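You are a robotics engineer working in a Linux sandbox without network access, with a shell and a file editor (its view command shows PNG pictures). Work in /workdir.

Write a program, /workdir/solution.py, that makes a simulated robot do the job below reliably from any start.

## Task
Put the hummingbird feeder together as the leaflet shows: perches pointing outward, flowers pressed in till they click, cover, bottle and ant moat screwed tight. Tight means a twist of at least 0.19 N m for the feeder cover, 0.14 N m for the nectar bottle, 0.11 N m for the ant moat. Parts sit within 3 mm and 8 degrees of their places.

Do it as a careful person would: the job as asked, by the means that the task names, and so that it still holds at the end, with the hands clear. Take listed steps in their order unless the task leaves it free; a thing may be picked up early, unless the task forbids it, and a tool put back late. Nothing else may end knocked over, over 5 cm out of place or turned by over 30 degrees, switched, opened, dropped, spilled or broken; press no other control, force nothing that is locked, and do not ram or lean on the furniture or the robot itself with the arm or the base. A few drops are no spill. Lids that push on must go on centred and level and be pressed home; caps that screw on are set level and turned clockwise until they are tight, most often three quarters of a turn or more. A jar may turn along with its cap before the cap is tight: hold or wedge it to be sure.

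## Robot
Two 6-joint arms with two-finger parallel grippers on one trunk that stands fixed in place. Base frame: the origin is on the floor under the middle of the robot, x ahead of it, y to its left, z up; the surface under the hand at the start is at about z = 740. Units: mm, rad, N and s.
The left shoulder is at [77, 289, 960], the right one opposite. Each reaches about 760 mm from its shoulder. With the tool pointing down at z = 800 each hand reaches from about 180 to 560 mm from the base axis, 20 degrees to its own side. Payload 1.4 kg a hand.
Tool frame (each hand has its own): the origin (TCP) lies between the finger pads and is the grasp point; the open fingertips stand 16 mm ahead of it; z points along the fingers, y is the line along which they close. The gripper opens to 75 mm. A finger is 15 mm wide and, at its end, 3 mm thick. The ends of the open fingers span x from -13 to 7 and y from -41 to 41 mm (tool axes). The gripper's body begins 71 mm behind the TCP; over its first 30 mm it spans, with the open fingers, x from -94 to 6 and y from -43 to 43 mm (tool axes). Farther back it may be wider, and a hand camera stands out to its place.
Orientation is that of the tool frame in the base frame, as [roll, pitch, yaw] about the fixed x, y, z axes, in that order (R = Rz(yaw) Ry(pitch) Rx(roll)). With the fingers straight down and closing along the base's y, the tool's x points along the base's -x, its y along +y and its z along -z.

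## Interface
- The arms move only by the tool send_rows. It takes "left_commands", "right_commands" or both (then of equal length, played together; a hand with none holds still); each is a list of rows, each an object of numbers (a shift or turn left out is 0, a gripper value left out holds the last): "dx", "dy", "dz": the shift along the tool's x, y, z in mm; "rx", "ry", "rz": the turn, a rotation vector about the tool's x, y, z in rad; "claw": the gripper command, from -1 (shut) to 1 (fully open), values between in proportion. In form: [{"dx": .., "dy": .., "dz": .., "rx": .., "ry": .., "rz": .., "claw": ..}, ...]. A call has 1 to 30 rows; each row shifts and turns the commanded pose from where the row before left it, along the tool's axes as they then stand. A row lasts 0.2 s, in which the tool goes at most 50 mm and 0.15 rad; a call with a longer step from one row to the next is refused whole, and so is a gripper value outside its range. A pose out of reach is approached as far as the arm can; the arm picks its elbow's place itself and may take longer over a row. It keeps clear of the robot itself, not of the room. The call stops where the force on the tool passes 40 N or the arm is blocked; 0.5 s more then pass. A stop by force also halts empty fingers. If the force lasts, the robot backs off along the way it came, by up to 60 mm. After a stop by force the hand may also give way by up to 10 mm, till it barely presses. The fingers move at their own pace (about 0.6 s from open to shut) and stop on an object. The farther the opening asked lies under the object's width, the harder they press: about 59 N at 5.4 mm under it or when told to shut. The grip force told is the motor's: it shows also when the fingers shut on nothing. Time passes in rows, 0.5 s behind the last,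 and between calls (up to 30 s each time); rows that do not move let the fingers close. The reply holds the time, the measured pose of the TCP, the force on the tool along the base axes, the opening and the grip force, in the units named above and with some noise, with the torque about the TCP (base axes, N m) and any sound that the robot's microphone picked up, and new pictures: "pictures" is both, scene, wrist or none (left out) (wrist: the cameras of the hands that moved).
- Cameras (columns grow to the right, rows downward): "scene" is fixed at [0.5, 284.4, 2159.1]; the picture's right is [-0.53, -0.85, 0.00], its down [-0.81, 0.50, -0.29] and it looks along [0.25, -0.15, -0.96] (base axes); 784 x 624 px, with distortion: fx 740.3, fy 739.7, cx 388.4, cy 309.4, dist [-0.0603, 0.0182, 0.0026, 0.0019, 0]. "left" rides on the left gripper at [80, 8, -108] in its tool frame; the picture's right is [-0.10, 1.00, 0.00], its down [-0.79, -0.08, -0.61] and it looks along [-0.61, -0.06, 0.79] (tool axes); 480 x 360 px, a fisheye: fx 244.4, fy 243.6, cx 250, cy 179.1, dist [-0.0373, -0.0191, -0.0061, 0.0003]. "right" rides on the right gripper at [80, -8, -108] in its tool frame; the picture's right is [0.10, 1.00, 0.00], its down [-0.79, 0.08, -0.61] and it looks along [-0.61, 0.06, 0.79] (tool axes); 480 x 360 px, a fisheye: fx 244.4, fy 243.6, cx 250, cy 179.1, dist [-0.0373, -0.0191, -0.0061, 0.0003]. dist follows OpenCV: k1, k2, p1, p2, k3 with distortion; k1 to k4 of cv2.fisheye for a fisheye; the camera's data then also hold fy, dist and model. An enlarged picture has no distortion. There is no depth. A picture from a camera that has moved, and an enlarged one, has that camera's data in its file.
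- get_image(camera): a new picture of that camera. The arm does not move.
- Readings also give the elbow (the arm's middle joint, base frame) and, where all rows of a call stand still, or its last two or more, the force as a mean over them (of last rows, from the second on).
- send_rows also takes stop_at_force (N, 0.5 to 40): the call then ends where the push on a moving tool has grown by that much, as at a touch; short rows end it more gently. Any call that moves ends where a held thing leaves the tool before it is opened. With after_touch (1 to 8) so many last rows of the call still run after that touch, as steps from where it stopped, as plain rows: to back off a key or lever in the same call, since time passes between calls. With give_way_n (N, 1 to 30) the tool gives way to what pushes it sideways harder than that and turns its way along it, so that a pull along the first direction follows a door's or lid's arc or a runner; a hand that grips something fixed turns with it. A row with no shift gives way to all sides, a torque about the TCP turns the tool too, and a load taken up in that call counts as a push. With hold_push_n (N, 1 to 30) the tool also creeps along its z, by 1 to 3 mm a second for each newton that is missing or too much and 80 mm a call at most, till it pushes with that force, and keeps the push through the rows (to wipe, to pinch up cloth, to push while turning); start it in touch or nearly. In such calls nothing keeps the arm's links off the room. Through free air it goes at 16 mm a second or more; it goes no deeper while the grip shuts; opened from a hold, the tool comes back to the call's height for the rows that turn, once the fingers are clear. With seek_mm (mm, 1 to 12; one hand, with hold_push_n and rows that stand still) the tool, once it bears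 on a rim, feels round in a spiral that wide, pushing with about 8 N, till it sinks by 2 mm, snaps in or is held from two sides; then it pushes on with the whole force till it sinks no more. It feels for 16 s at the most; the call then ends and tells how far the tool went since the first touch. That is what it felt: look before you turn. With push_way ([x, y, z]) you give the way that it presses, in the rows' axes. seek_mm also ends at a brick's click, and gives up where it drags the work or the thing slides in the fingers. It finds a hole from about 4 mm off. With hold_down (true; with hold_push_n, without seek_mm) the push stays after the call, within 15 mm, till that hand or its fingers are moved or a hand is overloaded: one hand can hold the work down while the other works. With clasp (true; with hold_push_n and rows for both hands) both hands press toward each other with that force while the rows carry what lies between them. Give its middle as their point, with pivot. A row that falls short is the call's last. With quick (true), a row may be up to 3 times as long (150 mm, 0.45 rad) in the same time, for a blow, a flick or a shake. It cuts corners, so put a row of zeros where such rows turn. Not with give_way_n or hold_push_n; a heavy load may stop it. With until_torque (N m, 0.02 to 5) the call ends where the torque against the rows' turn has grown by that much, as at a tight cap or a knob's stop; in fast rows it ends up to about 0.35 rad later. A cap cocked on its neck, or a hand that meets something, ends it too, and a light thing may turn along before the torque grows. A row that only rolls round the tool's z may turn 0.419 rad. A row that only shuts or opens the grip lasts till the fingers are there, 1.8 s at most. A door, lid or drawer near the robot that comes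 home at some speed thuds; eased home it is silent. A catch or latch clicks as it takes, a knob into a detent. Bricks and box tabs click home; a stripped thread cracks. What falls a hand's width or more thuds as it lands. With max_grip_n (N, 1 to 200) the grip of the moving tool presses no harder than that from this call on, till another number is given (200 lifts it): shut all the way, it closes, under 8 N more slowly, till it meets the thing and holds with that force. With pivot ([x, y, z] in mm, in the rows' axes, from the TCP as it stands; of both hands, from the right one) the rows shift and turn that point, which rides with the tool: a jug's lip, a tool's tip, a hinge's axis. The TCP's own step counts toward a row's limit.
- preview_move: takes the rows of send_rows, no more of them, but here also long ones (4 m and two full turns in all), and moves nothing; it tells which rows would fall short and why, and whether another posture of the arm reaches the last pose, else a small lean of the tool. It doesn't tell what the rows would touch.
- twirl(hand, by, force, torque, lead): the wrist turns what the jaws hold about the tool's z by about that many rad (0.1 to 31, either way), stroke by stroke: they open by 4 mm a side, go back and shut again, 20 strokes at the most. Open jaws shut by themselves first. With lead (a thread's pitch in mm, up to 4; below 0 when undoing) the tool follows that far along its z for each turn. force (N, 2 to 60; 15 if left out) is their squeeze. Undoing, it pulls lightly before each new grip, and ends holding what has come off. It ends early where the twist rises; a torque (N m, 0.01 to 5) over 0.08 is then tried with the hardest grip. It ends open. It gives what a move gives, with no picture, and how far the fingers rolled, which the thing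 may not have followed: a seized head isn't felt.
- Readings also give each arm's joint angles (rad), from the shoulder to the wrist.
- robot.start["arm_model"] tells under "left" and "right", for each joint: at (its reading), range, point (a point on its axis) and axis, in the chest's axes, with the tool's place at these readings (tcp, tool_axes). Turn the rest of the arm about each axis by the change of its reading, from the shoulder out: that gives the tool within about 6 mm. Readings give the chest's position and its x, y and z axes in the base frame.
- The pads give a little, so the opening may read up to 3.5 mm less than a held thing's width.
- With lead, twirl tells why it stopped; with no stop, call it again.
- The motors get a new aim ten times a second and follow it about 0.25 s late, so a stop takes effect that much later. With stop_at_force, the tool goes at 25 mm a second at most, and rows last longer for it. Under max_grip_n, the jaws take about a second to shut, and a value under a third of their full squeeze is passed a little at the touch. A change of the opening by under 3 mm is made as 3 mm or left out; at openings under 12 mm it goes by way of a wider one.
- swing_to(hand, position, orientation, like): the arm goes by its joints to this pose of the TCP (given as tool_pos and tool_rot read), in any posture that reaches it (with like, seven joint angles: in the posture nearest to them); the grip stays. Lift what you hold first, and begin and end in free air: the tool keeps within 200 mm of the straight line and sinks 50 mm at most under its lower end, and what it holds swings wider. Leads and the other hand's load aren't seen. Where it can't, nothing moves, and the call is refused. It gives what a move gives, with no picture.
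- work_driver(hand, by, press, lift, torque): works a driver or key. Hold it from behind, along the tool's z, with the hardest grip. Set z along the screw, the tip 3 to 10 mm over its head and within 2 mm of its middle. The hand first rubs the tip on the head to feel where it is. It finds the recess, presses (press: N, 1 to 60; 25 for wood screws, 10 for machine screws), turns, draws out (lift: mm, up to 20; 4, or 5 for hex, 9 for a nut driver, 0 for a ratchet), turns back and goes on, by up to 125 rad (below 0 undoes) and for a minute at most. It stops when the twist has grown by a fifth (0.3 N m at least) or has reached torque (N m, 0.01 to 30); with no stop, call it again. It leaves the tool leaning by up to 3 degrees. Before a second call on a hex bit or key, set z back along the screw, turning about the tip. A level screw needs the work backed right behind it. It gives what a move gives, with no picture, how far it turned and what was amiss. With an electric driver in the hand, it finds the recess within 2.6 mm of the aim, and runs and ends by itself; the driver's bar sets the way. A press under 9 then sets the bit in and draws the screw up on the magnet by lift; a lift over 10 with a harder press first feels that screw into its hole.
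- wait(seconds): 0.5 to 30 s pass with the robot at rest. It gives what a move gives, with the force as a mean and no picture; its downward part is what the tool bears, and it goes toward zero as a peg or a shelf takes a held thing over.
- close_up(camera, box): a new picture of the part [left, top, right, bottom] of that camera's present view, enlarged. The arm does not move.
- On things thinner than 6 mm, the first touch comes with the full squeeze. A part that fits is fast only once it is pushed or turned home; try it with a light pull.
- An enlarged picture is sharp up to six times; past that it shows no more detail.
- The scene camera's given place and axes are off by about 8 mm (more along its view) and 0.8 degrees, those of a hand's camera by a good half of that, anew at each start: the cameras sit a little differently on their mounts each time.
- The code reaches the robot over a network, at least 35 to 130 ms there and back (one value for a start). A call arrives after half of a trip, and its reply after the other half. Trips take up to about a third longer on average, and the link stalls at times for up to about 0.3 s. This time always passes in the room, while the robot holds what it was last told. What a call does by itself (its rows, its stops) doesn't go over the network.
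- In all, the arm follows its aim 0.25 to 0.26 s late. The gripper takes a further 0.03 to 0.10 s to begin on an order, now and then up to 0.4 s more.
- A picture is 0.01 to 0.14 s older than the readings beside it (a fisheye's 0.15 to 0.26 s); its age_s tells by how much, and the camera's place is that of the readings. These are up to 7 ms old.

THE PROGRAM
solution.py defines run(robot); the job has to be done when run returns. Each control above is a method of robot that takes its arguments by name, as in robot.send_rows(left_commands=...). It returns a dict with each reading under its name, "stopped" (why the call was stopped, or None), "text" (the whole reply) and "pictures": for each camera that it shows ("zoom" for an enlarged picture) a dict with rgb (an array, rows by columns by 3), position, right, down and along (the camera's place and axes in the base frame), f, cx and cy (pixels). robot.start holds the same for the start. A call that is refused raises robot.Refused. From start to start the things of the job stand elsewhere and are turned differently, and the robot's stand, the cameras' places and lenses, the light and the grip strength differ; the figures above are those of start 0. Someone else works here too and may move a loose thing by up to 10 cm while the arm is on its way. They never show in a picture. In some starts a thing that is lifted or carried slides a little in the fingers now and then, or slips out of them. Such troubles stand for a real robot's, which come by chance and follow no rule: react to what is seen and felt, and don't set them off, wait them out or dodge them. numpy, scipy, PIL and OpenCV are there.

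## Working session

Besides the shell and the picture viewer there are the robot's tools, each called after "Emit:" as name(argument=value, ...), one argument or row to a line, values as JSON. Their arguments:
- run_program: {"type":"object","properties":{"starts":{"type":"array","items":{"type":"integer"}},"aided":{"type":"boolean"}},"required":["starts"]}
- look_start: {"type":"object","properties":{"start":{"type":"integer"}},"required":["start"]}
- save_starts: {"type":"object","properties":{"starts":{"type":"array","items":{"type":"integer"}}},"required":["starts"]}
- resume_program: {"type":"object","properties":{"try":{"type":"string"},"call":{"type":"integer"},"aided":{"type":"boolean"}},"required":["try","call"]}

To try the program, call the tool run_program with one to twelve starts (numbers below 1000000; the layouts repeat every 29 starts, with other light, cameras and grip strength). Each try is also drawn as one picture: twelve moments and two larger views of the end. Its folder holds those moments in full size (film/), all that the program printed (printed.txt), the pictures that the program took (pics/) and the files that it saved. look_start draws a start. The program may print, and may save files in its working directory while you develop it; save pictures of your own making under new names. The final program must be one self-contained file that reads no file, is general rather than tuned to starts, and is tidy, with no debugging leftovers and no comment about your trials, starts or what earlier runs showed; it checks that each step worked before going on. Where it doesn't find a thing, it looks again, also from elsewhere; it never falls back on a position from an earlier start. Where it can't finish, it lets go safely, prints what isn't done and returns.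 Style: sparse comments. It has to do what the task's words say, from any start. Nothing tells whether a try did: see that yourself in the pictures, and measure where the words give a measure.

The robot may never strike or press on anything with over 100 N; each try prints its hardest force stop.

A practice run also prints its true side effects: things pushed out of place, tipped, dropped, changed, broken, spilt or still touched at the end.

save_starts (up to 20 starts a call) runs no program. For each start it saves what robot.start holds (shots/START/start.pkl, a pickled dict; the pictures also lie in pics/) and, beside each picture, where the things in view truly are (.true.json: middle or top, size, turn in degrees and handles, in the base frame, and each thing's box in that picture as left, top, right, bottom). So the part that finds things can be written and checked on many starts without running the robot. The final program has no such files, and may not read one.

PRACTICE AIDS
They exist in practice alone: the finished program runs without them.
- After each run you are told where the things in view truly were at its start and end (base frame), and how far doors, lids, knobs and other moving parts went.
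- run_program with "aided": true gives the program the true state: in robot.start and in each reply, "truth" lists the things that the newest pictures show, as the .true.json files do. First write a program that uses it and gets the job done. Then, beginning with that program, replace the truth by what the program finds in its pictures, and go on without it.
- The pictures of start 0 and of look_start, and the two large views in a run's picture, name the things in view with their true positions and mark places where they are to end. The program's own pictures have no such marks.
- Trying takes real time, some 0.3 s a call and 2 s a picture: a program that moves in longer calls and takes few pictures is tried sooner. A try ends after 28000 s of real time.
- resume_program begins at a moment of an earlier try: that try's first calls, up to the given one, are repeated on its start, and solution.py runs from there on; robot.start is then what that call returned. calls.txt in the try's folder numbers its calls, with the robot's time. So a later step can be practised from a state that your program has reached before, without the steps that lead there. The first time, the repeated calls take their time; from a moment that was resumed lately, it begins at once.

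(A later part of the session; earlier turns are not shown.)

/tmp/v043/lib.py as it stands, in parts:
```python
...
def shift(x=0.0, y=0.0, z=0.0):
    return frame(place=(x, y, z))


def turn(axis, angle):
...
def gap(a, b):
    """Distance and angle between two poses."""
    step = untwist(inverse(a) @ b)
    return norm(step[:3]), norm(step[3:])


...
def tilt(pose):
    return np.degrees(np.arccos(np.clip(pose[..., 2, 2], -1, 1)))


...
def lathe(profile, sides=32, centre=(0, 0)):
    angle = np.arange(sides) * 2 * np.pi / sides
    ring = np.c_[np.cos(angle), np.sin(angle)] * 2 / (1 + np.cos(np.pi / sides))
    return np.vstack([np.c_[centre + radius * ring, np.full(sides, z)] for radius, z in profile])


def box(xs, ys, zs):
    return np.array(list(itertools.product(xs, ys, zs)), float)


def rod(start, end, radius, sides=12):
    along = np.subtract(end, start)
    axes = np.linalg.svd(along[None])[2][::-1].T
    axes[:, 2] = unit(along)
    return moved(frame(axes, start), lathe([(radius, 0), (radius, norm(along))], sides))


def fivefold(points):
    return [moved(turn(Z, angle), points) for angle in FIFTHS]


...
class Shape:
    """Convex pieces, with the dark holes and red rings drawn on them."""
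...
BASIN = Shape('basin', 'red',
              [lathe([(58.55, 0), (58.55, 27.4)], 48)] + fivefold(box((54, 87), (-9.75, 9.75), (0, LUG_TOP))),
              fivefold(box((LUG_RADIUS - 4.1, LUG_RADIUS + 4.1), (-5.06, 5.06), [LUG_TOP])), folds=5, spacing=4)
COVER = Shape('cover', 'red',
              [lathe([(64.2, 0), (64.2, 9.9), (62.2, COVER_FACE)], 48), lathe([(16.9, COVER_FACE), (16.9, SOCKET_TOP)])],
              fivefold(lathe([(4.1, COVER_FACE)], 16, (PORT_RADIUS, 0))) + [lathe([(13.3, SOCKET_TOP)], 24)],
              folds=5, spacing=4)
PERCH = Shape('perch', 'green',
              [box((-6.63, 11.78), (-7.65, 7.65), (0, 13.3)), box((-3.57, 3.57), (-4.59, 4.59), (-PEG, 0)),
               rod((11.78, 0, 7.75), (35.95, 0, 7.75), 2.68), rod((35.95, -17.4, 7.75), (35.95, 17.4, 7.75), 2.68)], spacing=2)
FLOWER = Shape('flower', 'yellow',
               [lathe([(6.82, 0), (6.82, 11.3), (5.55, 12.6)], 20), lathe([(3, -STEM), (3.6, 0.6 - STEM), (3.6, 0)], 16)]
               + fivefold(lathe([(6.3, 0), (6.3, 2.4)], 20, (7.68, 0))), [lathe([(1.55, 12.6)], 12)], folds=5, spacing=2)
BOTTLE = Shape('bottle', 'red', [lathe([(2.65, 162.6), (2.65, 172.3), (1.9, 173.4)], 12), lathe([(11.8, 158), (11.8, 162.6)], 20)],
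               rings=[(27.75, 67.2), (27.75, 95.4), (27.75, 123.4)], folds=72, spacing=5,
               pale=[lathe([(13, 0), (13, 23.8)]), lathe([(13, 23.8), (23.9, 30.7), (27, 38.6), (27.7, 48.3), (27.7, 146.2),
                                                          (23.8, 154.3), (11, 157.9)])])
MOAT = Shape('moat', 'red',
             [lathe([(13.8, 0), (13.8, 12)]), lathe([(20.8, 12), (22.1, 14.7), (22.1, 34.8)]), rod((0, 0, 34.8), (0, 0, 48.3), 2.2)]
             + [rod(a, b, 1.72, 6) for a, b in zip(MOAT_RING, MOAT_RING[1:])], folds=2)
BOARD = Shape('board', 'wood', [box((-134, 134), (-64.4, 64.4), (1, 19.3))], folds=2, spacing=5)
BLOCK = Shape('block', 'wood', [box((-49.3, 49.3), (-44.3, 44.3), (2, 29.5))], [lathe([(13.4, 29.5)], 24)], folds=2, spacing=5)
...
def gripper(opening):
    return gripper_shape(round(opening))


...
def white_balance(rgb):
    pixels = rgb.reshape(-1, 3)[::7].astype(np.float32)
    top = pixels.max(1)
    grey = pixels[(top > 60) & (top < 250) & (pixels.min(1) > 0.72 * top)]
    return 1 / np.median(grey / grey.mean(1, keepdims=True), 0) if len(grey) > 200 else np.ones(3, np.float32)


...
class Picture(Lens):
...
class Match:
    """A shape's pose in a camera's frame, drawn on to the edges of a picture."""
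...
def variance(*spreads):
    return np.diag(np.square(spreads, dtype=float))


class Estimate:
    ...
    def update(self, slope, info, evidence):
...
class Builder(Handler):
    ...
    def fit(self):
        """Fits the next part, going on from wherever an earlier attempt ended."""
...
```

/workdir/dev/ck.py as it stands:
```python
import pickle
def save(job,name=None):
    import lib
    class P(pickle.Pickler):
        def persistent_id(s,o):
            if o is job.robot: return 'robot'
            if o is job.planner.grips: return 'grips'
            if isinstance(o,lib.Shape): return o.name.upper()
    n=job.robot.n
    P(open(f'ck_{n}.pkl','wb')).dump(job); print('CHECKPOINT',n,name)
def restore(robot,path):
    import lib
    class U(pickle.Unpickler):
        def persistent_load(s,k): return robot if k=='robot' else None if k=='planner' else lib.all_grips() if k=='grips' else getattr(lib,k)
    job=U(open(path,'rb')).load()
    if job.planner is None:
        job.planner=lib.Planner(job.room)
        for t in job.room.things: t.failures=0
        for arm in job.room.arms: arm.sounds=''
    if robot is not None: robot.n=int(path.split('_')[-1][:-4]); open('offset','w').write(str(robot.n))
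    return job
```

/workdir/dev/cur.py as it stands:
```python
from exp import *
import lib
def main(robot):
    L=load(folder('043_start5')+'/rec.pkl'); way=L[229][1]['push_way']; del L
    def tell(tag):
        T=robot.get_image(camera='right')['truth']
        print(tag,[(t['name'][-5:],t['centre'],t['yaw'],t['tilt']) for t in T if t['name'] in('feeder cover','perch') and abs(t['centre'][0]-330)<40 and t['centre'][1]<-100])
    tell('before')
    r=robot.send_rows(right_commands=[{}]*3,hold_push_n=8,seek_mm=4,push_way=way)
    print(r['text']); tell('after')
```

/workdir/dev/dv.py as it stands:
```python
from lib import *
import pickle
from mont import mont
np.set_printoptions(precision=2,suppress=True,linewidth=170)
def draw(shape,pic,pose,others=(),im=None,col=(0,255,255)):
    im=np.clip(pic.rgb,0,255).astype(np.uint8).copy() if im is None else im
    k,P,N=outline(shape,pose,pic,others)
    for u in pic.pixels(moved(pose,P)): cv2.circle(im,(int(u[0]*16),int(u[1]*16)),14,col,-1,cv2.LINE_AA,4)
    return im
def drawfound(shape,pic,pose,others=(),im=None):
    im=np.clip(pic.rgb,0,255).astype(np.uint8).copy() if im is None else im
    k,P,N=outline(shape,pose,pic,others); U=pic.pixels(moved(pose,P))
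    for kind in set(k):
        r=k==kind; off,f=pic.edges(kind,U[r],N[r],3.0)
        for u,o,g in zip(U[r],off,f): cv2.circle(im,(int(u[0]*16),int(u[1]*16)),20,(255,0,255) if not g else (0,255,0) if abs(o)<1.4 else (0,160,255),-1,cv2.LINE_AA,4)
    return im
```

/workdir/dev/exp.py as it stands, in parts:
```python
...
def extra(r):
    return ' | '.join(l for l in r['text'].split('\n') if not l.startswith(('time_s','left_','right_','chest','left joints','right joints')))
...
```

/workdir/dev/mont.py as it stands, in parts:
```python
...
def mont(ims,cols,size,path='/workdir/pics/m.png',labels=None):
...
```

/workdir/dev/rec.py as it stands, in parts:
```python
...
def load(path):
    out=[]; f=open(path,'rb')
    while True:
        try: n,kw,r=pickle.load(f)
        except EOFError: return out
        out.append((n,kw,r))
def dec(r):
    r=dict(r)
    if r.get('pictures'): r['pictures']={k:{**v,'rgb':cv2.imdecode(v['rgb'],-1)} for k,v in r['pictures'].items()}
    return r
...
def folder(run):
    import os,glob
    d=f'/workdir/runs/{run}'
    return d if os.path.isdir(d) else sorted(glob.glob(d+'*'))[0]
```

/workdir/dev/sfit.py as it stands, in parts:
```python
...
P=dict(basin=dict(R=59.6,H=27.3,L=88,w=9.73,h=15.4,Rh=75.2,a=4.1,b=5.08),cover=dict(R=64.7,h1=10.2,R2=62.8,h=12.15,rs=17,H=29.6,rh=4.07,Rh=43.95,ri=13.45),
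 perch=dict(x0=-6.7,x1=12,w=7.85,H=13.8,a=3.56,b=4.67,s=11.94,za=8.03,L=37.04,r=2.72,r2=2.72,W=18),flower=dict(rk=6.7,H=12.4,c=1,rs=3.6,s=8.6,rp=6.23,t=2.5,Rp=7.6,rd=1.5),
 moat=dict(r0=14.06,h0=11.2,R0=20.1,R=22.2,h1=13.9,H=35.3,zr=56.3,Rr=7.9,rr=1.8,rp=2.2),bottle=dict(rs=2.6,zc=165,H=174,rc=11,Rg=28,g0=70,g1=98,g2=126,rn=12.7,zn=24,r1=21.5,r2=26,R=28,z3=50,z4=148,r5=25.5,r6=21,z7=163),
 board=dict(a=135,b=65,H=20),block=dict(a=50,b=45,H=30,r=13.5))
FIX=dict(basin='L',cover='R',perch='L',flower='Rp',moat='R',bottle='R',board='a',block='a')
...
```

Emit:
resume_program(
  try="043_start5",
  call=229,
  aided=true,
)

```text
start 5: the program ran to its end; ended at 443 s after 3 calls; force stops 0; side effects: feeder perch3 is still touched; picture: runs/044_start5/film.png
truly, at the start (base frame, mm): feeder basin middle [535.0, 122.0, 754.0], turned -174.0 degrees; perch middle [296.0, 228.0, 746.0], turned 149.0 degrees; perch middle [668.0, 218.0, 746.0], turned 94.0 degrees; perch middle [345.0, 126.0, 746.0], turned -68.0 degrees; perch middle [333.0, 556.0, 746.0], turned -79.0 degrees; perch middle [339.0, 35.0, 746.0], turned -37.0 degrees; feeder cover middle [389.0, -180.0, 756.0], turned 178.0 degrees; feeding flower middle [311.0, 485.0, 750.0], turned -35.0 degrees; feeding flower middle [560.0, 422.0, 750.0], turned 118.0 degrees; feeding flower middle [326.0, 328.0, 750.0], turned 169.0 degrees; feeding flower middle [426.0, 586.0, 750.0], turned 169.0 degrees; feeding flower middle [531.0, 356.0, 750.0], turned 135.0 degrees; nectar bottle middle [594.0, -28.0, 768.0], turned -130.0 degrees; ant moat middle [436.0, -25.0, 762.0], turned -55.0 degrees; bottle block middle [569.0, -124.0, 755.0], turned -79.0 degrees; drying board middle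 [450.0, 390.0, 750.0], turned -90.0 degrees
truly, at the end (base frame, mm): feeder basin middle [350.0, -138.0, 754.0], turned 121.0 degrees; perch middle [296.0, 228.0, 746.0], turned 149.0 degrees; perch middle [668.0, 218.0, 746.0], turned 94.0 degrees; perch middle [311.0, -222.0, 769.0], turned -112.0 degrees; perch middle [333.0, 556.0, 746.0], turned -79.0 degrees; perch middle [414.0, -200.0, 757.0], turned -41.0 degrees; feeder cover middle [345.0, -141.0, 776.0], turned 161.0 degrees; feeding flower middle [311.0, 485.0, 750.0], turned -35.0 degrees; feeding flower middle [560.0, 422.0, 750.0], turned 118.0 degrees; feeding flower middle [326.0, 328.0, 750.0], turned 169.0 degrees; feeding flower middle [426.0, 586.0, 750.0], turned 169.0 degrees; feeding flower middle [531.0, 356.0, 750.0], turned 135.0 degrees; nectar bottle middle [594.0, -28.0, 768.0], turned -130.0 degrees; ant moat middle [436.0, -25.0, 762.0], turned -55.0 degrees; bottle block middle [569.0, -124.0, 755.0], turned -79.0 degrees; drying board middle [450.0, 390.0, 750.0], turned -90.0 degrees
cpu 1 calls 3 None
```

```bash
cd /workdir/dev; cat $(ls -d ../runs/* | tail -1)/log.txt; cat /tmp/d1.txt /tmp/d2.txt
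```

```text
before [('perch', [311.0, -222.0, 769.0], -112.0, 1), ('cover', [345.0, -141.0, 776.0], 161.0, 0)]
time_s: 442.9
left_tool_pos: [271.4, 468.8, 988.9]
left_tool_rot: [3.133, 0.142, -2.536]
left_wrist_force: [-0.4, 1.3, -0.1]
left_mean force: [-0.01, 0.0, 0.08]
left_moment: [0.0, 0.01, -0.01]
left_gripper_width: 56.2
left_finger_force: 0.0
left_joint angles: [-0.663, 0.031, 0.0, 1.744, 1.225, 1.573, -0.058]
left_elbow: [82.0, 317.0, 1224.1]
right_tool_pos: [309.4, -216.2, 788.3]
right_tool_rot: [-3.136, 0.141, -2.049]
right_wrist_force: [1.3, 1.7, 10.7]
right_mean force: [-0.83, -0.01, 10.21]
right_moment: [0.03, -0.07, 0.04]
right_gripper_width: 14.8
right_finger_force: 57.0
right_joint angles: [0.377, 0.283, 0.0, 2.33, 0.421, 1.482, -0.71]
right_elbow: [147.0, -266.0, 1213.8]
right joints allow a turn about the tool's z of: [2.967, -1.222]
the right tool went since the first touch: [-0.2, 0.1, 0.1]
chest position: [-0.1, -0.2, 959.9]
chest axes: [[1.0, 0.0, 0.0001], [0.0, 1.0, -0.0001], [-0.0001, 0.0001, 1.0]]
after [('perch', [311.0, -222.0, 769.0], -112.0, 2), ('cover', [345.0, -141.0, 776.0], 161.0, 0)]
043_start2 818 287
043_start3 836 260
043_start4 825 296
043_start1 1374 577
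```

```bash
cd /workdir/dev; python - <<'EOF'
s=open('cur.py').read()
s=s.replace("""    r=robot.send_rows(right_commands=[{}]*3,hold_push_n=8,seek_mm=4,push_way=way)
    print(r['text']); tell('after')""","""    for mm in (7,10,12):
        r=robot.send_rows(right_commands=[{}]*3,hold_push_n=6,seek_mm=mm,push_way=way)
        print(mm,r['time_s'],r['right_tool_pos'],r['right_wrist_force'],extra(r)); tell('after')
        if r['right_tool_pos'][2]<784: break""")
open('cur.py','w').write(s)
EOF
```

```text
(no output)
```

Emit:
resume_program(
  try="043_start5",
  call=229,
  aided=true,
)

```text
start 5: the program ran to its end; ended at 465 s after 7 calls; force stops 0; side effects: feeder perch3 is still touched; picture: runs/045_start5/film.png
truly, at the start (base frame, mm): feeder basin middle [535.0, 122.0, 754.0], turned -174.0 degrees; perch middle [296.0, 228.0, 746.0], turned 149.0 degrees; perch middle [668.0, 218.0, 746.0], turned 94.0 degrees; perch middle [345.0, 126.0, 746.0], turned -68.0 degrees; perch middle [333.0, 556.0, 746.0], turned -79.0 degrees; perch middle [339.0, 35.0, 746.0], turned -37.0 degrees; feeder cover middle [389.0, -180.0, 756.0], turned 178.0 degrees; feeding flower middle [311.0, 485.0, 750.0], turned -35.0 degrees; feeding flower middle [560.0, 422.0, 750.0], turned 118.0 degrees; feeding flower middle [326.0, 328.0, 750.0], turned 169.0 degrees; feeding flower middle [426.0, 586.0, 750.0], turned 169.0 degrees; feeding flower middle [531.0, 356.0, 750.0], turned 135.0 degrees; nectar bottle middle [594.0, -28.0, 768.0], turned -130.0 degrees; ant moat middle [436.0, -25.0, 762.0], turned -55.0 degrees; bottle block middle [569.0, -124.0, 755.0], turned -79.0 degrees; drying board middle [450.0, 390.0, 750.0],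 turned -90.0 degrees
truly, at the end (base frame, mm): feeder basin middle [352.0, -125.0, 754.0], turned 114.0 degrees; perch middle [296.0, 228.0, 746.0], turned 149.0 degrees; perch middle [668.0, 218.0, 746.0], turned 94.0 degrees; perch middle [321.0, -216.0, 753.0], turned -112.0 degrees; perch middle [333.0, 556.0, 746.0], turned -79.0 degrees; perch middle [407.0, -195.0, 757.0], turned -48.0 degrees; feeder cover middle [347.0, -128.0, 776.0], turned 154.0 degrees; feeding flower middle [311.0, 485.0, 750.0], turned -35.0 degrees; feeding flower middle [560.0, 422.0, 750.0], turned 118.0 degrees; feeding flower middle [326.0, 328.0, 750.0], turned 169.0 degrees; feeding flower middle [426.0, 586.0, 750.0], turned 169.0 degrees; feeding flower middle [531.0, 356.0, 750.0], turned 135.0 degrees; nectar bottle middle [594.0, -28.0, 768.0], turned -130.0 degrees; ant moat middle [436.0, -25.0, 762.0], turned -55.0 degrees; bottle block middle [569.0, -124.0, 755.0], turned -79.0 degrees; drying board middle [450.0, 390.0, 750.0], turned -90.0 degrees
cpu 1 calls 7 None
```

```bash
cd /workdir/dev; cat $(ls -d ../runs/* | tail -1)/log.txt; cat /tmp/d1.txt /tmp/d2.txt
```

```text
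before [('perch', [311.0, -222.0, 769.0], -112.0, 1), ('cover', [345.0, -141.0, 776.0], 161.0, 0)]
7 442.8 [311.9, -212.0, 788.9] [-6.9, -0.3, 9.6] the right tool went since the first touch: [1.2, 4.2, 0.2]
after [('perch', [311.0, -218.0, 769.0], -113.0, 1), ('cover', [345.0, -137.0, 776.0], 158.0, 0)]
10 459.7 [315.0, -208.5, 788.5] [-5.1, -0.2, 8.7] the right tool went since the first touch: [2.7, 3.9, -0.1]
after [('perch', [314.0, -214.0, 769.0], -113.0, 1), ('cover', [345.0, -131.0, 776.0], 154.0, 0)]
12 464.9 [320.9, -209.9, 772.8] [-0.1, 0.6, 4.9] the right tool went since the first touch: [6.8, -1.6, -16.0] | stopped in row 3 (right hand): it sank and bears again, or is held from two sides; the commanded pose is now the measured one
after [('perch', [321.0, -216.0, 753.0], -112.0, 1), ('cover', [347.0, -128.0, 776.0], 154.0, 0)]
043_start2 818 287
043_start3 836 260
043_start5 2272 997
043_start4 825 296
043_start1 1374 577
```

```bash
cd /workdir/dev; cat > sfit2.py <<'EOF'
from dv import *
import lib, sys, glob
from rec import *
import sfit
def cbox(xs,ys,zs,c):
    (x0,x1),(y0,y1),(z0,z1)=xs,ys,zs
    return np.vstack([box((x0,x1),(y0+c,y1-c),(z0+c,z1-c)),box((x0+c,x1-c),(y0,y1),(z0+c,z1-c)),box((x0+c,x1-c),(y0+c,y1-c),(z0,z1))])
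def mk(name,p):
    if name=='basin': return Shape(name,'red',[lathe([(p['Rb'],p['zb']),(p['R'],p['hc']),(p['R2'],p['H'])],48)]+fivefold(cbox((54,p['L']),(-p['w'],p['w']),(p['z0'],p['h']),p['c'])),fivefold(box((p['Rh']-p['a'],p['Rh']+p['a']),(-p['b'],p['b']),[p['h']])))
    if name=='cover': return Shape(name,'red',[lathe([(p['R0'],0),(p['R'],1.5),(p['R'],p['h1']),(p['R2'],p['h'])],48),lathe([(p['rs'],p['h']),(p['rs'],p['H'])])],fivefold(lathe([(p['rh'],p['h'])],16,(p['Rh'],0)))+[lathe([(p['ri'],p['H'])],24)])
    if name=='perch': return Shape(name,'green',[cbox((p['x0'],p['x1']),(-p['w'],p['w']),(0,p['H']),p['c']),cbox((-p['a'],p['a']),(-p['b'],p['b']),(-p['s'],1),p['c2']),rod((11,0,p['za']),(p['L'],0,p['za']),p['r']),rod((p['L'],-p['W'],p['za']),(p['L'],p['W'],p['za']),p['r2'])])
    return mk0(name,p)
mk0=sfit.mk; sfit.mk=mk
sfit.P.update(basin=dict(Rb=57,zb=0,R=58.55,hc=3,R2=58.55,H=27.4,L=87,w=9.75,z0=0,h=15.25,c=.5,Rh=74.3,a=4.1,b=5.06),
  cover=dict(R0=64,R=64.2,h1=9.9,R2=62.2,h=11.9,rs=16.9,H=29.2,rh=4.1,Rh=43.5,ri=13.3),
  perch=dict(x0=-6.63,x1=11.78,w=7.65,H=13.3,c=.5,c2=.5,a=3.57,b=4.59,s=11.73,za=7.75,L=35.95,r=2.68,r2=2.68,W=17.4),
  flower=dict(rk=6.82,H=12.6,c=1.3,rs=3.6,s=8.2,rp=6.3,t=2.4,Rp=7.68,rd=1.55),
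  moat=dict(r0=13.8,h0=12,R0=20.8,R=22.1,h1=14.7,H=34.8,zr=56,Rr=7.75,rr=1.72,rp=2.2))
sfit.FIX.update(basin='Rh',cover='Rh')
SH={s.name:s for s in (BASIN,COVER,PERCH,FLOWER,MOAT,BOTTLE,BOARD,BLOCK)}
def views(name,runs,count,keep=lambda d:True):
    out=[]
    for run in runs:
        D=[d for d in pickle.load(open(folder(run)+'/views.pkl','rb')) if d['name']==name and d['score']>.68 and d['merit']>18 and keep(d)]
        kept=[]
        for d in sorted(D,key=lambda d:-d['merit']):
            if all(gap(d['pose'],k['pose'])[0]>12 or gap(d['pose'],k['pose'])[1]>8 for k in kept): kept.append(d)
        kept=[kept[i] for i in np.random.default_rng(0).permutation(len(kept))[:count]]
        L=load(folder(run)+'/rec.pkl'); st=dec(L[0][2])
        for d in kept:
            pic=Picture(dec(L[d['call']][2])['pictures']['zoom'],None,white_balance(st['pictures'][d['side']]['rgb']))
            out.append([pic,d['pose'],[(SH[n] if isinstance(n,str) else gripper(n),p) for n,p in d['others']],0.0,run,d])
    return out
if __name__=='__main__':
    runs=['043_start%d'%i for i in (1,2,3,4,5)]
    for name in sys.argv[2:]:
        V=views(name,runs,int(sys.argv[1])); p,s=sfit.fit(name,V,(6,5,4,4,3,3))
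EOF
(OMP_NUM_THREADS=1 timeout 550 python sfit2.py 22 basin > /tmp/f1.txt 2>&1 &); OMP_NUM_THREADS=1 timeout 550 python sfit2.py 22 cover perch flower; cat /tmp/f1.txt /tmp/d2.txt
```

```text
cover 110 inl 0.96 swell 0.04+-0.10 {'R0': 63.95, 'R': 64.17, 'h1': 10.35, 'R2': 62.1, 'h': 12.35, 'rs': 18.55, 'H': 29.62, 'rh': 4.18, 'Rh': 43.5, 'ri': 13.36}
perch 101 inl nan swell 0.00+-0.18 {'x0': -6.57, 'x1': 12.03, 'w': 7.8, 'H': 13.74, 'c': 0.63, 'c2': 0.69, 'a': 3.62, 'b': 4.81, 's': 11.72, 'za': 7.88, 'L': 35.95, 'r': 2.68, 'r2': 2.66, 'W': 17.63}
flower 98 inl nan swell 0.01+-0.07 {'rk': 6.81, 'H': 12.6, 'c': 1.26, 'rs': 3.75, 's': 8.1, 'rp': 6.36, 't': 2.29, 'Rp': 7.68, 'rd': 1.57}
basin 110 inl 0.95 swell 0.02+-0.07 {'Rb': 59.38, 'zb': 2.79, 'R': 58.55, 'hc': 3.0, 'R2': 59.21, 'H': 26.07, 'L': 87.13, 'w': 9.87, 'z0': -1.01, 'h': 14.8, 'c': 0.51, 'Rh': 74.3, 'a': 4.1, 'b': 5.09}
043_start4 825 296
043_start1 1374 577
043_start6 1680 452/workdir/dev/sfit.py:54: RuntimeWarning: Mean of empty slice.
  H+=Js.T@(Js*w[:,None])-Hx.T@Hi@Hx; g+=Js.T@(w*r)-Hx.T@Hi@gp; back.append((Hi,Hx,gp)); sc.append((ok&(abs(r)<1)).mean())
numpy/_core/_methods.py:144: RuntimeWarning: invalid value encountered in scalar divide
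  ret = ret.dtype.type(ret / rcount)
```

```bash
cd /workdir/dev; ./seg 043_start3 545 553 150 | cut -c1-150; OMP_NUM_THREADS=1 python calls.py 043_start3 550 553 | cut -c1-420;  OMP_NUM_THREADS=1 python calls.py 043_start3 704 705 | cut -c1-420;  OMP_NUM_THREADS=1 python calls.py 043_start1 1188 1189 | cut -c1-420
```

```text
 look 545 left flower True [ 1.39 0. 0.85 58.72] [336. 63.9 775.2] 0.8
 check flower True [ 0.17 0.02 0.55 0.29 -0.09 -20.37]
CHECKPOINT 545 None
 plan 545 flower [('left', 'main', 42, 11, ([386., 79., 794.]))]
 look 547 left flower True [11.4 0. 0.88 68.06] [425.6 408.9 751.5] 52.4
 look 549 left flower True [ 8.6 0. 0.76 42.12] [425.7 409. 751.2] 52.7
 look 551 left flower True [ 0. 0. 0.76 34.96] [427.7 408.8 751.1] 131.7
SETBACK 552 the left arm was stopped: out of reach
 plan 553 flower [('left', 'main', 0, 1, ([386., 80., 794.]))]
550 send_ l 8 [ 1.8  1.2 23.2 -0.6 -0.1 -0. ]  > [408.2 410.1 769.1] F [-3.2 -0.8  2.8] M [-0.06  0.04 -0.06] w 29.4 0.1  
551 close_up left
552 send_ l 30 [ -93.   -20.9   59.5   44.3 -140.4   10.3]  > [413.5 412.7 800.6] F [0.7 1.2 3.5] M [0.05 0.11 0.03] w 29.4 0.1  left hand out of reach, approached as far as the arm can: row 7 (row 7: joint 4 at its end (1 is at the shoulder); short by 3.0 mm and 0.07 rad)
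553 send_ l 6 [ -0.2   1.5 -40.7  -0.3   0.1   0.1]  > [375.2 416.7 813.9] F [ 1.3 -1.7 -4.3] M [-0.07  0.03  0.07] w 29.4 0.2  
704 close_up left
705 send_ l 30 [-134.    14.5    1.7  -22.3 -144.9   -4.8]  > [ 311.7 -140.4  841.3] F [ 0.7 -1.3  3. ] M [ 0.08  0.05 -0.02] w 29.4 0.0  left hand out of reach, approached as far as the arm can: row 12 (row 12: the arm would meet the robot's body; short by 4.0 mm and 0.07 rad)
1188 close_up right
1189 send_ r 8 [ 0.4 -1.5  3.1  0.6  0.2 -0.3]  > [400.9 -65.4 908. ] F [ 0.2  0.9 -2.7] M [-0.04 -0.02 -0.05] w 74.9 0.1  right hand out of reach, approached as far as the arm can: row 1 (row 1: joint 6 at its end (1 is at the shoulder); short by 6.0 mm and 0.017 rad)
```

```bash
cd /workdir/dev; cat src/a_geometry.py | sed -n 75,148p
```

```text
def gap(a, b):
    """Distance and angle between two poses."""
    step = untwist(inverse(a) @ b)
    return norm(step[:3]), norm(step[3:])


def adjoint(pose):
    rotation = pose[:3, :3]
    lever = np.radians(np.cross(pose[:3, 3], rotation.T).T)
    return np.block([[rotation, lever], [np.zeros((3, 3)), rotation]])


def tilt(pose):
    return np.degrees(np.arccos(np.clip(pose[..., 2, 2], -1, 1)))


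def levelled(pose):
    """The pose with its z axis set upright by the least turn."""
    axis = unit(np.cross(pose[:3, 2], (0, 0, 1.0)))
    return frame(twist(np.r_[0, 0, 0, axis * tilt(pose)])[:3, :3] @ pose[:3, :3], pose[:3, 3])


def pointing_down(place, yaw=0.0, lean=0.0, roll=0.0):
    """Tool pose with the fingers down, leaning by lean towards the heading yaw."""
    return shift(*place) @ turn(Z, yaw) @ turn(Y, 180 - lean) @ turn(Z, roll)


# -------------------------------------------------------------- kinematics

JOINTS = ((Z, (0, 0, 0)), (Y, (20, 0, 0)), (Y, (0, 0, 264)),
          (Y, (-60, 0, 245)), (X, (0, 0, 74)), (Z, (0, 0, 35.3)))
FLANGE = shift(44, 0, 131)
LOWEST = np.array([-148.0, -28, 17, -88, -88, -118])
HIGHEST = np.array([148.0, 118, 175, 88, 88, 118])
MASSES = ((1, 1.2, (0, 0, 132)), (2, 1.0, (-50, 0, 125)), (3, 0.45, (0, 0, 60)),
          (4, 0.4, (0, 0, 20)), (5, 0.75, (5, 0, 40)))


def links(angles):
    """Frames of the six joints and the tool, in the shoulder's frame."""
    pose, frames = np.eye(4), []
    for (axis, offset), angle in zip(JOINTS, np.moveaxis(angles, -1, 0)):
        pose = pose @ shift(*offset) @ turn(axis, angle)
        frames.append(pose)
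    return frames + [pose @ FLANGE]


def joint_angles(pose):
    """Angles that reach tool poses in the shoulder's frame, and the stretch to spare."""
    wrist = pose[..., :3, 3] - 44 * pose[..., :3, 0] - 166.3 * pose[..., :3, 2]
    swing = np.degrees(np.arctan2(wrist[..., 1], wrist[..., 0]))
    hand = turn(Z, -swing) @ pose
    pitch = np.arctan2(hand[..., 0, 2], hand[..., 2, 2]) % (2 * np.pi)
    out = norm(wrist[..., :2]) - 20 - 74 * np.sin(pitch)
    up = wrist[..., 2] - 74 * np.cos(pitch)
    upper, fore = 264.0, np.hypot(60, 245)
    bend = np.arccos(np.clip((out ** 2 + up ** 2 - upper ** 2 - fore ** 2) / (2 * upper * fore), -1, 1))
    lift = np.arctan2(out, up) - np.arctan2(fore * np.sin(bend), upper + fore * np.cos(bend))
    elbow = bend + np.arctan2(60, 245)
    rest = np.degrees([lift, elbow, pitch - lift - elbow, -np.arcsin(np.clip(hand[..., 1, 2], -1, 1)),
                       np.arctan2(hand[..., 1, 0], hand[..., 1, 1])])
    return np.stack([swing, *rest], -1), upper + fore - np.hypot(out, up)


def weight_torques(angles):
    frames, torques = links(angles), np.zeros(6)
    for link, mass, middle in MASSES:
        place = moved(frames[link], middle)
        for j in range(link + 1):
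            axis, lever = frames[j][:3, JOINTS[j][0]], place - frames[j][:3, 3]
            torques[j] += (axis[1] * lever[0] - axis[0] * lever[1]) * mass * 0.00981
    return torques
```

```bash
cd /workdir/dev; ./seg 043_start3 553 587 150 | grep -v -e over -e basin | cut -c1-120 | head -14;  ./seg 043_start3 585 836 150 | grep -v -e over -e basin | cut -c1-120 | head -50;  OMP_NUM_THREADS=1 python calls.py 043_start3 p 400 547 549 551 587
```

```text
 plan 553 flower [('left', 'main', 0, 1, ([386., 80., 794.]))]
 look 555 left flower True [ 2.42 0. 0.95 80.65] [416.5 466.7 750.5] 0.3
 look 557 left flower True [ 0.71 0. 0.96 79.93] [416.5 466.7 750.5] 0.2
 look 559 left flower True [ 1.12 0. 0.96 79.09] [416.5 466.7 750.5] 0.3
 look 561 left flower True [ 0.41 0. 0.95 77.39] [416.5 466.7 750.5] 0.3
 aimed 561 [ 0.69 0.53 0.74 -0.12 0.28 -0.02]
 gripped 562 flower 13.3 13.6 0.5 [-2.0, -0.7, 0.0]
 gripped 563 flower 12.4 13.6 0.5 [-1.1, -0.4, -0.1]
 look 565 left flower True [ 0.02 0. 0.92 57.24] [416.9 467.6 772.6] 0.5
 plan 565 flower [('left', 'main', 1, 1, ([386., 80., 794.]))]
 look 568 left flower True [ 1.94 0. 0.91 55.65] [388.5 79.1 802.9] 1.0
 down 578 14.4 17.5 [-0.7, 0.0, 2.3] 
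 down 579 13.7 16.0 [-1.8, 0.0, 7.8] 
 pushed 580 0.5 heard: snap
 look 585 left flower True [ 1.85 0. 0.91 71.82] [385.5 79. 774.9] 1.0
 check flower True [ 0.1 -0.04 0.53 0.24 0.31 19.69]
CHECKPOINT 585 None
 plan 585 flower [('left', 'main', 10, 10, ([413., 36., 795.]))]
 look 587 left flower False [ 0.35 -23.48 -5.49] [582.6 242.8 750.1] 0.3
SETBACK 587 the flower is not where it was
 plan 675 flower [('left', 'petals', 18, 26, ([363., 400., 762.])), ('left', 'petals', 34, 44, ([ 329., -134., 759.])), 
 look 678 left flower True [ 4.61 0. 0.93 64.98] [427.2 408.6 751.1] 131.7
 look 680 left flower True [ 5.88 0. 0.93 65.43] [427.1 408.7 751.1] 131.5
 look 682 left flower True [ 7.18 0. 0.92 62.14] [427.1 408.8 751. ] 131.3
 look 684 left flower True [ 3.77 0. 0.91 60.86] [427.2 408.8 751. ] 131.2
 look 686 left flower True [ 1.38 0. 0.9 59.84] [427.3 408.8 751. ] 131.1
 aimed 686 [ 0.26 0.32 -0.71 -0.11 -0.01 -0.28]
 gripped 687 flower 26.4 26.5 1.4 [1.4, -0.2, 2.0]
 gripped 688 flower 25.4 26.5 1.4 [0.3, -0.6, 2.0]
 look 690 left flower True [ 0.18 0. 0.83 41.58] [431. 410.9 775. ] 130.3
 plan 690 flower [('left', 'petals', 20, 26, ([ 334., -137., 761.])), ('right', 'petals', 44, 34, ([ 337., -149., 762.])
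 look 693 left flower True [ 0.91 0. 0.78 34.63] [ 330.9 -142.5 776.1] 124.1
 look 698 left flower True [ 0. 0. 0.94 76.73] [ 331.8 -146.9 750.7] 39.4
 plan 698 flower [('left', 'main', 30, 9, ([384., -5., 795.]))]
 look 700 left flower True [ 6.74 0. 0.82 54.58] [ 331.7 -147.3 750.7] 39.7
 look 702 left flower True [17.37 0. 0.76 42.17] [ 331.6 -147.1 750.4] 39.8
 look 704 left flower True [ 0. 0. 0.75 32.62] [ 330.8 -145.7 750.7] 145.1
SETBACK 705 the left arm was stopped: out of reach
 plan 707 flower [('right', 'petals', 36, 50, ([ 378., -153., 759.])), ('left', 'main', 50, 9, ([383., -5., 795.]))]
 look 711 right flower True [ 0. 0. 0.99 81.16] [ 330.4 -147. 750.2] 38.0
 plan 711 flower [('left', 'main', 30, 9, ([383., -5., 795.]))]
 look 716 left flower True [15.13 0. 0.87 66.87] [ 330.1 -147. 750.2] 38.9
 look 718 left flower True [11.03 0. 0.77 43.41] [ 330.3 -146.8 750.3] 39.0
 look 720 left flower True [ 1.76 0. 0.85 54.8 ] [ 330.3 -146.7 750.2] 39.0
 look 722 left flower True [ 0.64 0. 0.83 53.35] [ 330.3 -146.7 750.2] 39.1
 look 724 left flower True [ 0.9 0. 0.86 60.48] [ 330.4 -146.6 750.2] 39.1
 aimed 724 [-0.91 0.36 -0.71 0.01 -0.12 -0.06]
 gripped 725 flower 13.3 13.6 0.5 [3.0, -2.5, 2.8]
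 gripped 726 flower 12.4 13.6 0.5 [-3.0, 5.3, 1.4]
 look 728 left flower True [ 2.26 0. 0.95 62.16] [ 330.9 -146.7 770.9] 37.8
 plan 728 flower [('left', 'main', 31, 9, ([384., -5., 793.]))]
 look 731 left flower True [ 1.18 0. 0.91 55.83] [383.8 -5.8 806.8] 1.0
 down 739 14.0 17.5 [0.1, -0.6, 2.7] 
 down 740 13.6 16.0 [-2.4, 2.8, 5.7] 
 pushed 741 0.0 heard: snap
 look 746 left flower True [ 1.29 0. 0.85 60.93] [384.2 -5.5 775.8] 1.2
 check flower True [ 0.19 -0.07 0.51 -0.64 -0.21 -0.54]
CHECKPOINT 746 None
Not finished: a flower was not found. Not fitted: flower, bottle, moat
```

View /workdir/pics/m.png

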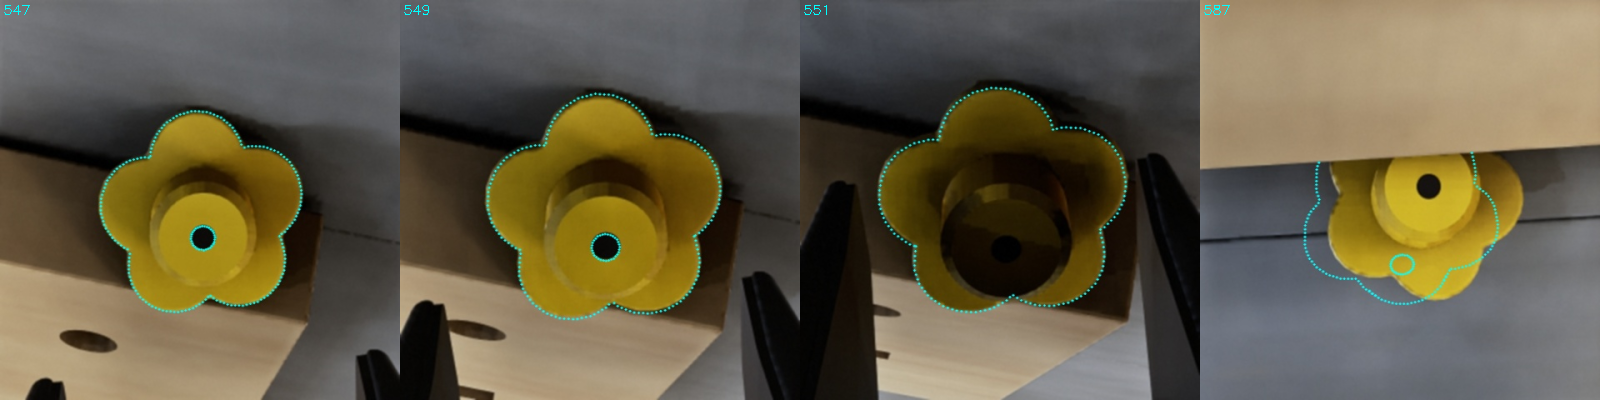

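```bash
cd /workdir/dev; grep -n -e discover -e SETBACK -e CHECKP ../runs/043_start3/log.txt | grep -v -e perch | cut -c1-110 | head -40
```

```text
3:   discover scene basin [ 406. -194.  758.] [  0.24 -85.33  57.93] False
4:   discover scene basin [560.   1. 758.] [  0.95 108.25  19.49] True
5:   discover scene cover [ 400. -188.  759.] [  0.99 139.38  10.32] True
6:   discover scene board [505. 294. 754.] [ 0.78 34.64  2.34] True
7:   discover scene block [199. 360. 760.] [  0.22 -74.76  10.27] False
8:   discover scene block [238. 347. 760.] [  0.22 -74.79   6.29] False
9:   discover scene block [244. 100. 760.] [  0.02 -34.75  -5.05] False
10:   discover scene moat [ 426. -373.  772.] [ 0.87 63.74 -5.03] True
16:   discover scene flower [378. 386. 746.] [ 1.   55.63  1.65] True
17:   discover scene flower [433. 412. 746.] [ 1.   56.6   2.14] True
18:   discover scene flower [433. 412. 746.] [ 1.   53.53  6.63] True
19:   discover scene flower [407. -44. 746.] [ 1.   53.68 -0.16] True
20:   discover scene flower [586. 244. 746.] [ 0.79 26.74 -4.98] True
21:   discover scene bottle [ 582. -156.  772.] [  0.81  48.43 -15.08] True
24:   discover left block [510. 187. 760.] [  0.51  -2.55 -13.32] False
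26:   discover left block [ 582. -256.  760.] [ 1.   28.35  2.42] True
34:CHECKPOINT 56 None
100:CHECKPOINT 166 None
124:CHECKPOINT 191 None
152:CHECKPOINT 220 None
231:CHECKPOINT 301 None
325:CHECKPOINT 408 None
358:CHECKPOINT 452 None
386:CHECKPOINT 484 None
398:SETBACK 499 the grip on the flower failed
439:CHECKPOINT 545 None
446:SETBACK 552 the left arm was stopped: out of reach
475:CHECKPOINT 585 None
480:SETBACK 587 the flower is not where it was
481:   discover left flower [585. 245. 746.] [  0.41 -20.33  -3.77] False
482:   discover scene flower [583. 246. 746.] [ 0.73 20.73 10.23] False
483:   discover left flower [589. 243. 746.] [ 0.54 -0.95 -4.63] False
484:   discover left flower [586. 243. 746.] [  0.44 -13.42  -4.16] False
485:   discover scene flower [583. 247. 746.] [ 0.73 20.75  7.1 ] False
486:   discover left flower [585. 245. 746.] [ 0.48 -7.19 -7.54] False
487:   discover left flower [599. 240. 746.] [  0.29 -20.69  -1.01] False
488:   discover scene flower [583. 246. 746.] [ 0.73 20.14  9.98] False
489:   discover left flower [596. 246. 746.] [  0.39 -11.42  -8.65] False
490:   discover scene flower [583. 246. 746.] [ 0.73 20.62  9.96] False
491:   discover scene flower [583. 246. 746.] [ 0.73 20.38 10.32] False
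```

```bash
cd /workdir/dev; ./seg 043_start4 426 545 250 | grep -v -e over -e basin -e aimed | sed -e 's/[(),]//g; s/\x27//g' | cut -c1-170 | head -48
```

```text
 look 426 left flower True [ 2.87 0. 0.96 79.86] [368.5 -87.9 775.8] 0.7
 check flower True [ 0.42 -0.13 0.72 -0.21 -0.04 -119.73]
CHECKPOINT 426 None
 plan 426 flower [left petals 29 14 [337. 80. 762.] right main 36 10 [ 357. -138. 795.]]
 look 428 left flower True [ 9.04 2. 0.81 35.23] [578.6 139.3 749.4] 37.4
 look 430 left flower True [16.25 0. 0.91 30.44] [578. 139.6 749.1] 37.5
 look 432 left flower True [27.18 0. 0.74 14.27] [579. 138.9 748.8] 37.6
 look 434 left flower True [ 8.87 0. 0.83 20.37] [579.9 138.4 748.6] 37.8
 look 436 left flower True [ 6.28 0. 0.78 15.73] [580. 138.5 748.3] 37.8
 look 438 left flower True [ 5.59 0. 0.8 18.6 ] [580. 138.5 748.3] 37.9
 plan 438 flower [left petals 12 4 [337. 78. 763.] right main 36 10 [ 357. -138. 795.]]
 look 440 left flower True [18.78 0. 0.9 57.57] [580. 138.6 748.6] 37.7
 look 442 left flower True [15.95 0. 0.76 34.58] [580. 138.6 748.9] 37.6
 look 444 left flower None [ 0.5 -6.26 1.79] [580. 138.6 748.9] 37.6
 gripped 445 flower 26.1 26.5 1.4 [6.4 -1.0 2.7]
 gripped 446 flower 25.4 26.5 1.4 [-9.6 2.9 0.2]
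 look 448 left flower True [13.78 0. 0.49 -9.44] [574.3 137.8 769.8] 42.5
 plan 448 flower [left petals 13 9 [337. 74. 761.] right main 36 10 [ 357. -138. 795.]]
 look 450 left flower True [ 15.02 0. 0.47 -13.53] [337.3 78. 777.2] 45.9
 look 455 left flower True [ 5.87 0. 0.96 75.63] [338.6 73.5 750. ] 37.4
 plan 455 flower [right main 27 10 [ 357. -138. 795.]]
 look 458 right flower True [ 1.15 2. 0.87 64.44] [337.1 73.2 750.2] 40.2
 look 460 right flower True [ 0. 0. 0.82 44.5 ] [336.8 72.8 751.4] 145.0
 plan 460 flower [left petals 37 50 [382. 75. 759.] right main 51 10 [ 357. -138. 795.]]
 look 463 left flower True [ 0. 0. 0.98 80.45] [336.6 72.8 750.2] 38.8
 plan 463 flower [right main 29 10 [ 357. -138. 795.]]
 look 466 right flower True [17.4 0. 0.83 56.92] [337.1 73.2 750.1] 39.6
 look 468 right flower True [ 0. 0. 0.82 44.59] [336.3 72.4 751.4] 145.1
 plan 468 flower [left petals 37 50 [382. 75. 759.] right main 51 10 [ 357. -138. 795.]]
 look 471 left flower True [ 0. 0. 0.98 78.73] [336.7 73.1 750.2] 39.0
 plan 471 flower [right main 29 10 [ 357. -138. 795.]]
 look 474 right flower True [12.23 0. 0.83 56.82] [336.4 73.4 750.3] 39.7
 look 476 right flower True [ 0. 0. 0.81 42.14] [336.6 72.1 751.3] 145.2
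 plan 476 flower [left petals 37 50 [382. 75. 759.] right main 51 10 [ 357. -138. 795.]]
 look 479 left flower True [ 0. 0. 0.97 77.23] [336.8 73.3 750.1] 39.1
 plan 479 flower [right main 29 10 [ 357. -138. 795.]]
 look 482 right flower True [10.7 0. 0.82 55.01] [336.5 73.7 750.3] 39.8
 look 484 right flower True [ 0. 0. 0.81 42.53] [336.6 72.5 751.3] 145.1
 plan 484 flower [left petals 37 50 [382. 75. 759.] right main 51 10 [ 357. -138. 795.]]
 look 487 left flower True [ 0. 0. 0.97 78.64] [336.5 73.4 750.2] 39.3
 plan 487 flower [right main 29 10 [ 357. -138. 795.]]
 look 490 right flower True [ 8.8 0. 0.81 52.29] [336.8 73.5 750.2] 39.8
 look 492 right flower True [ 0. 0. 0.84 46.81] [336.4 72.7 751.4] 145.1
SETBACK 492 the flower could not be taken the right way round
 plan 493 flower [left main 40 9 [420. -82. 796.]]
 look 497 left flower True [ 6.5 0. 0.86 62.64] [422.9 231.6 752. ] 51.7
 look 499 left flower True [ 0. 0. 0.89 55.33] [423.6 232.1 753.4] 133.9
 plan 499 flower [left petals 16 26 [358. 242. 762.] left petals 34 44 [397. 85. 759.] right main 36 9 [ 357. -138. 795.]]
```

```bash
cd /workdir/dev; cat > t22.py <<'EOF'
# found/missed edges for dumped views: run name n...
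from sfit2 import *
ims=[]
for a in sys.argv[2:]:
    run,n=a.split(':'); run='043_start'+run; n=int(n)
    D=[d for d in pickle.load(open(folder(run)+'/views.pkl','rb')) if d['name']==sys.argv[1] and d['call']<=n][-1]
    L=load(folder(run)+'/rec.pkl'); st=dec(L[0][2])
    pic=Picture(dec(L[D['call']][2])['pictures']['zoom'],None,white_balance(st['pictures'][D['side']]['rgb']))
    oth=[(SH[k] if isinstance(k,str) else gripper(k),p) for k,p in D['others']]; sh=SH[sys.argv[1]]
    poses=[D['pose']]+([D['pose']@shift(z=1.2)@turn(X,180)@shift(z=-1.2)] if sh is FLOWER else [])
    M=[Match(sh,pic,p,variance(3,3,3,6,6,6),oth,10) for p in poses]
    print(a,D['call'],[(round(m.score,2),round(m.merit),round(tilt(D['C']@m.pose))) for m in M])
    m=M[0] if tilt(D['C']@M[0].pose)<90 else M[-1]
    ims.append(drawfound(sh,pic,m.pose,oth,(255*np.clip(pic.rgb/255,0,1)**.6).astype(np.uint8)))
mont(ims,4,400)
EOF
OMP_NUM_THREADS=1 python t22.py flower 4:460 4:448 4:442 4:499 3:551 3:704 3:702 4:432
```

```text
4:460 460 [(np.float64(0.82), 44, 145), (np.float64(0.7), 29, 36)]
4:448 448 [(np.float64(0.49), -10, 42), (np.float64(0.37), -40, 137)]
4:442 442 [(np.float64(0.78), 37, 37), (np.float64(0.49), -7, 142)]
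4:499 499 [(np.float64(0.88), 54, 134), (np.float64(0.74), 37, 47)]
3:551 551 [(np.float64(0.76), 34, 132), (np.float64(0.64), 17, 50)]
3:704 704 [(np.float64(0.73), 29, 146), (np.float64(0.66), 21, 40)]
3:702 702 [(np.float64(0.76), 43, 40), (np.float64(0.84), 48, 145)]
4:432 432 [(np.float64(0.73), 13, 38), (np.float64(0.35), -13, 142)]
```

View /workdir/pics/m.png

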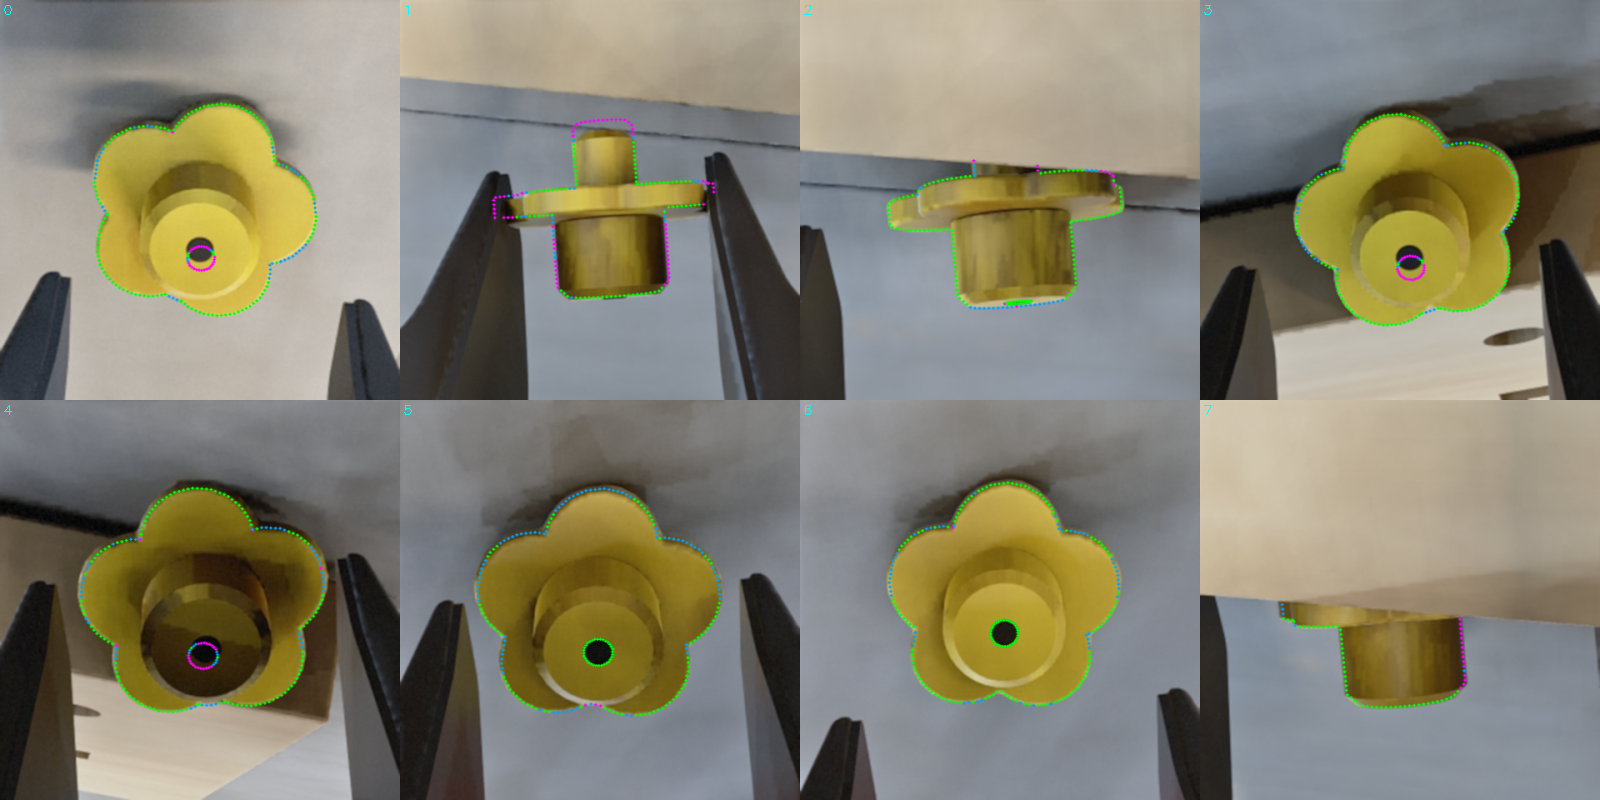

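```bash
cd /workdir/dev; cat > t23.py <<'EOF'
from sfit2 import *
import sfit2, warnings; warnings.simplefilter('ignore')
def mk(name,p):
    if name=='flower':
        petal=lathe([(p['rp0'],0),(p['rp'],.6),(p['rp'],p['t']-.6),(p['rp2'],p['t'])],20)*(1+p['el']/6,1,1); petal[:,2]+=p['up']*petal[:,0]/6; petal[:,0]+=p['Rp']
        return Shape(name,'yellow',[lathe([(p['rk0'],0),(p['rk'],p['H']-p['c']),(p['rk']-p['c'],p['H'])],20),lathe([(p['rs']-p['c2'],-p['s']),(p['rs'],p['c2']-p['s']),(p['rs'],0)],16)]+fivefold(petal),[lathe([(p['rd'],p['zd'])],12)])
    if name=='basin': return Shape(name,'red',[lathe([(p['R'],p['zb']),(p['R'],p['H'])],48)]+fivefold(box((54,p['L']),(-p['w'],p['w']),(p['z0'],15.25))),fivefold(box((p['Rh']-p['a'],p['Rh']+p['a']),(-p['b'],p['b']),[15.25])))
sfit.mk=mk
sfit.P['flower']=dict(rk0=6.8,rk=6.82,H=12.6,zd=12.6,c=1.3,c2=.6,rs=3.7,s=8.2,rp0=6.1,rp=6.3,rp2=6.1,el=0,up=0,t=2.4,Rp=7.68,rd=1.55)
sfit.P['basin']=dict(R=59.3,zb=3.3,H=26.8,L=87,w=9.75,z0=0,Rh=74.3,a=4.1,b=5.06)
runs=['043_start%d'%i for i in (1,2,3,4,5)]; name=sys.argv[1]
V=views(name,runs,40,lambda d:d['merit']>30 and (name!='flower' or tilt(d['C']@d['pose'])<90)); p,s=sfit.fit(name,V,(8,6,5,4,4,3,3))
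EOF
(OMP_NUM_THREADS=1 timeout 570 python t23.py basin > /tmp/f1.txt 2>&1 &); OMP_NUM_THREADS=1 timeout 570 python t23.py flower; sleep 20; cat /tmp/f1.txt
```

```text
flower 111 inl nan swell -0.00+-0.08 {'rk0': 8.07, 'rk': 8.19, 'H': 15.17, 'zd': 15.28, 'c': 1.41, 'c2': 1.75, 'rs': 4.52, 's': 9.88, 'rp0': 8.05, 'rp': 8.13, 'rp2': 7.89, 'el': 0.82, 'up': 0.01, 't': 3.27, 'Rp': 7.68, 'rd': 1.89}
basin 126 inl 0.95 swell -0.04+-0.08 {'R': 59.34, 'zb': 3.17, 'H': 26.59, 'L': 87.03, 'w': 9.76, 'z0': -0.21, 'Rh': 74.3, 'a': 4.07, 'b': 5.05}
```

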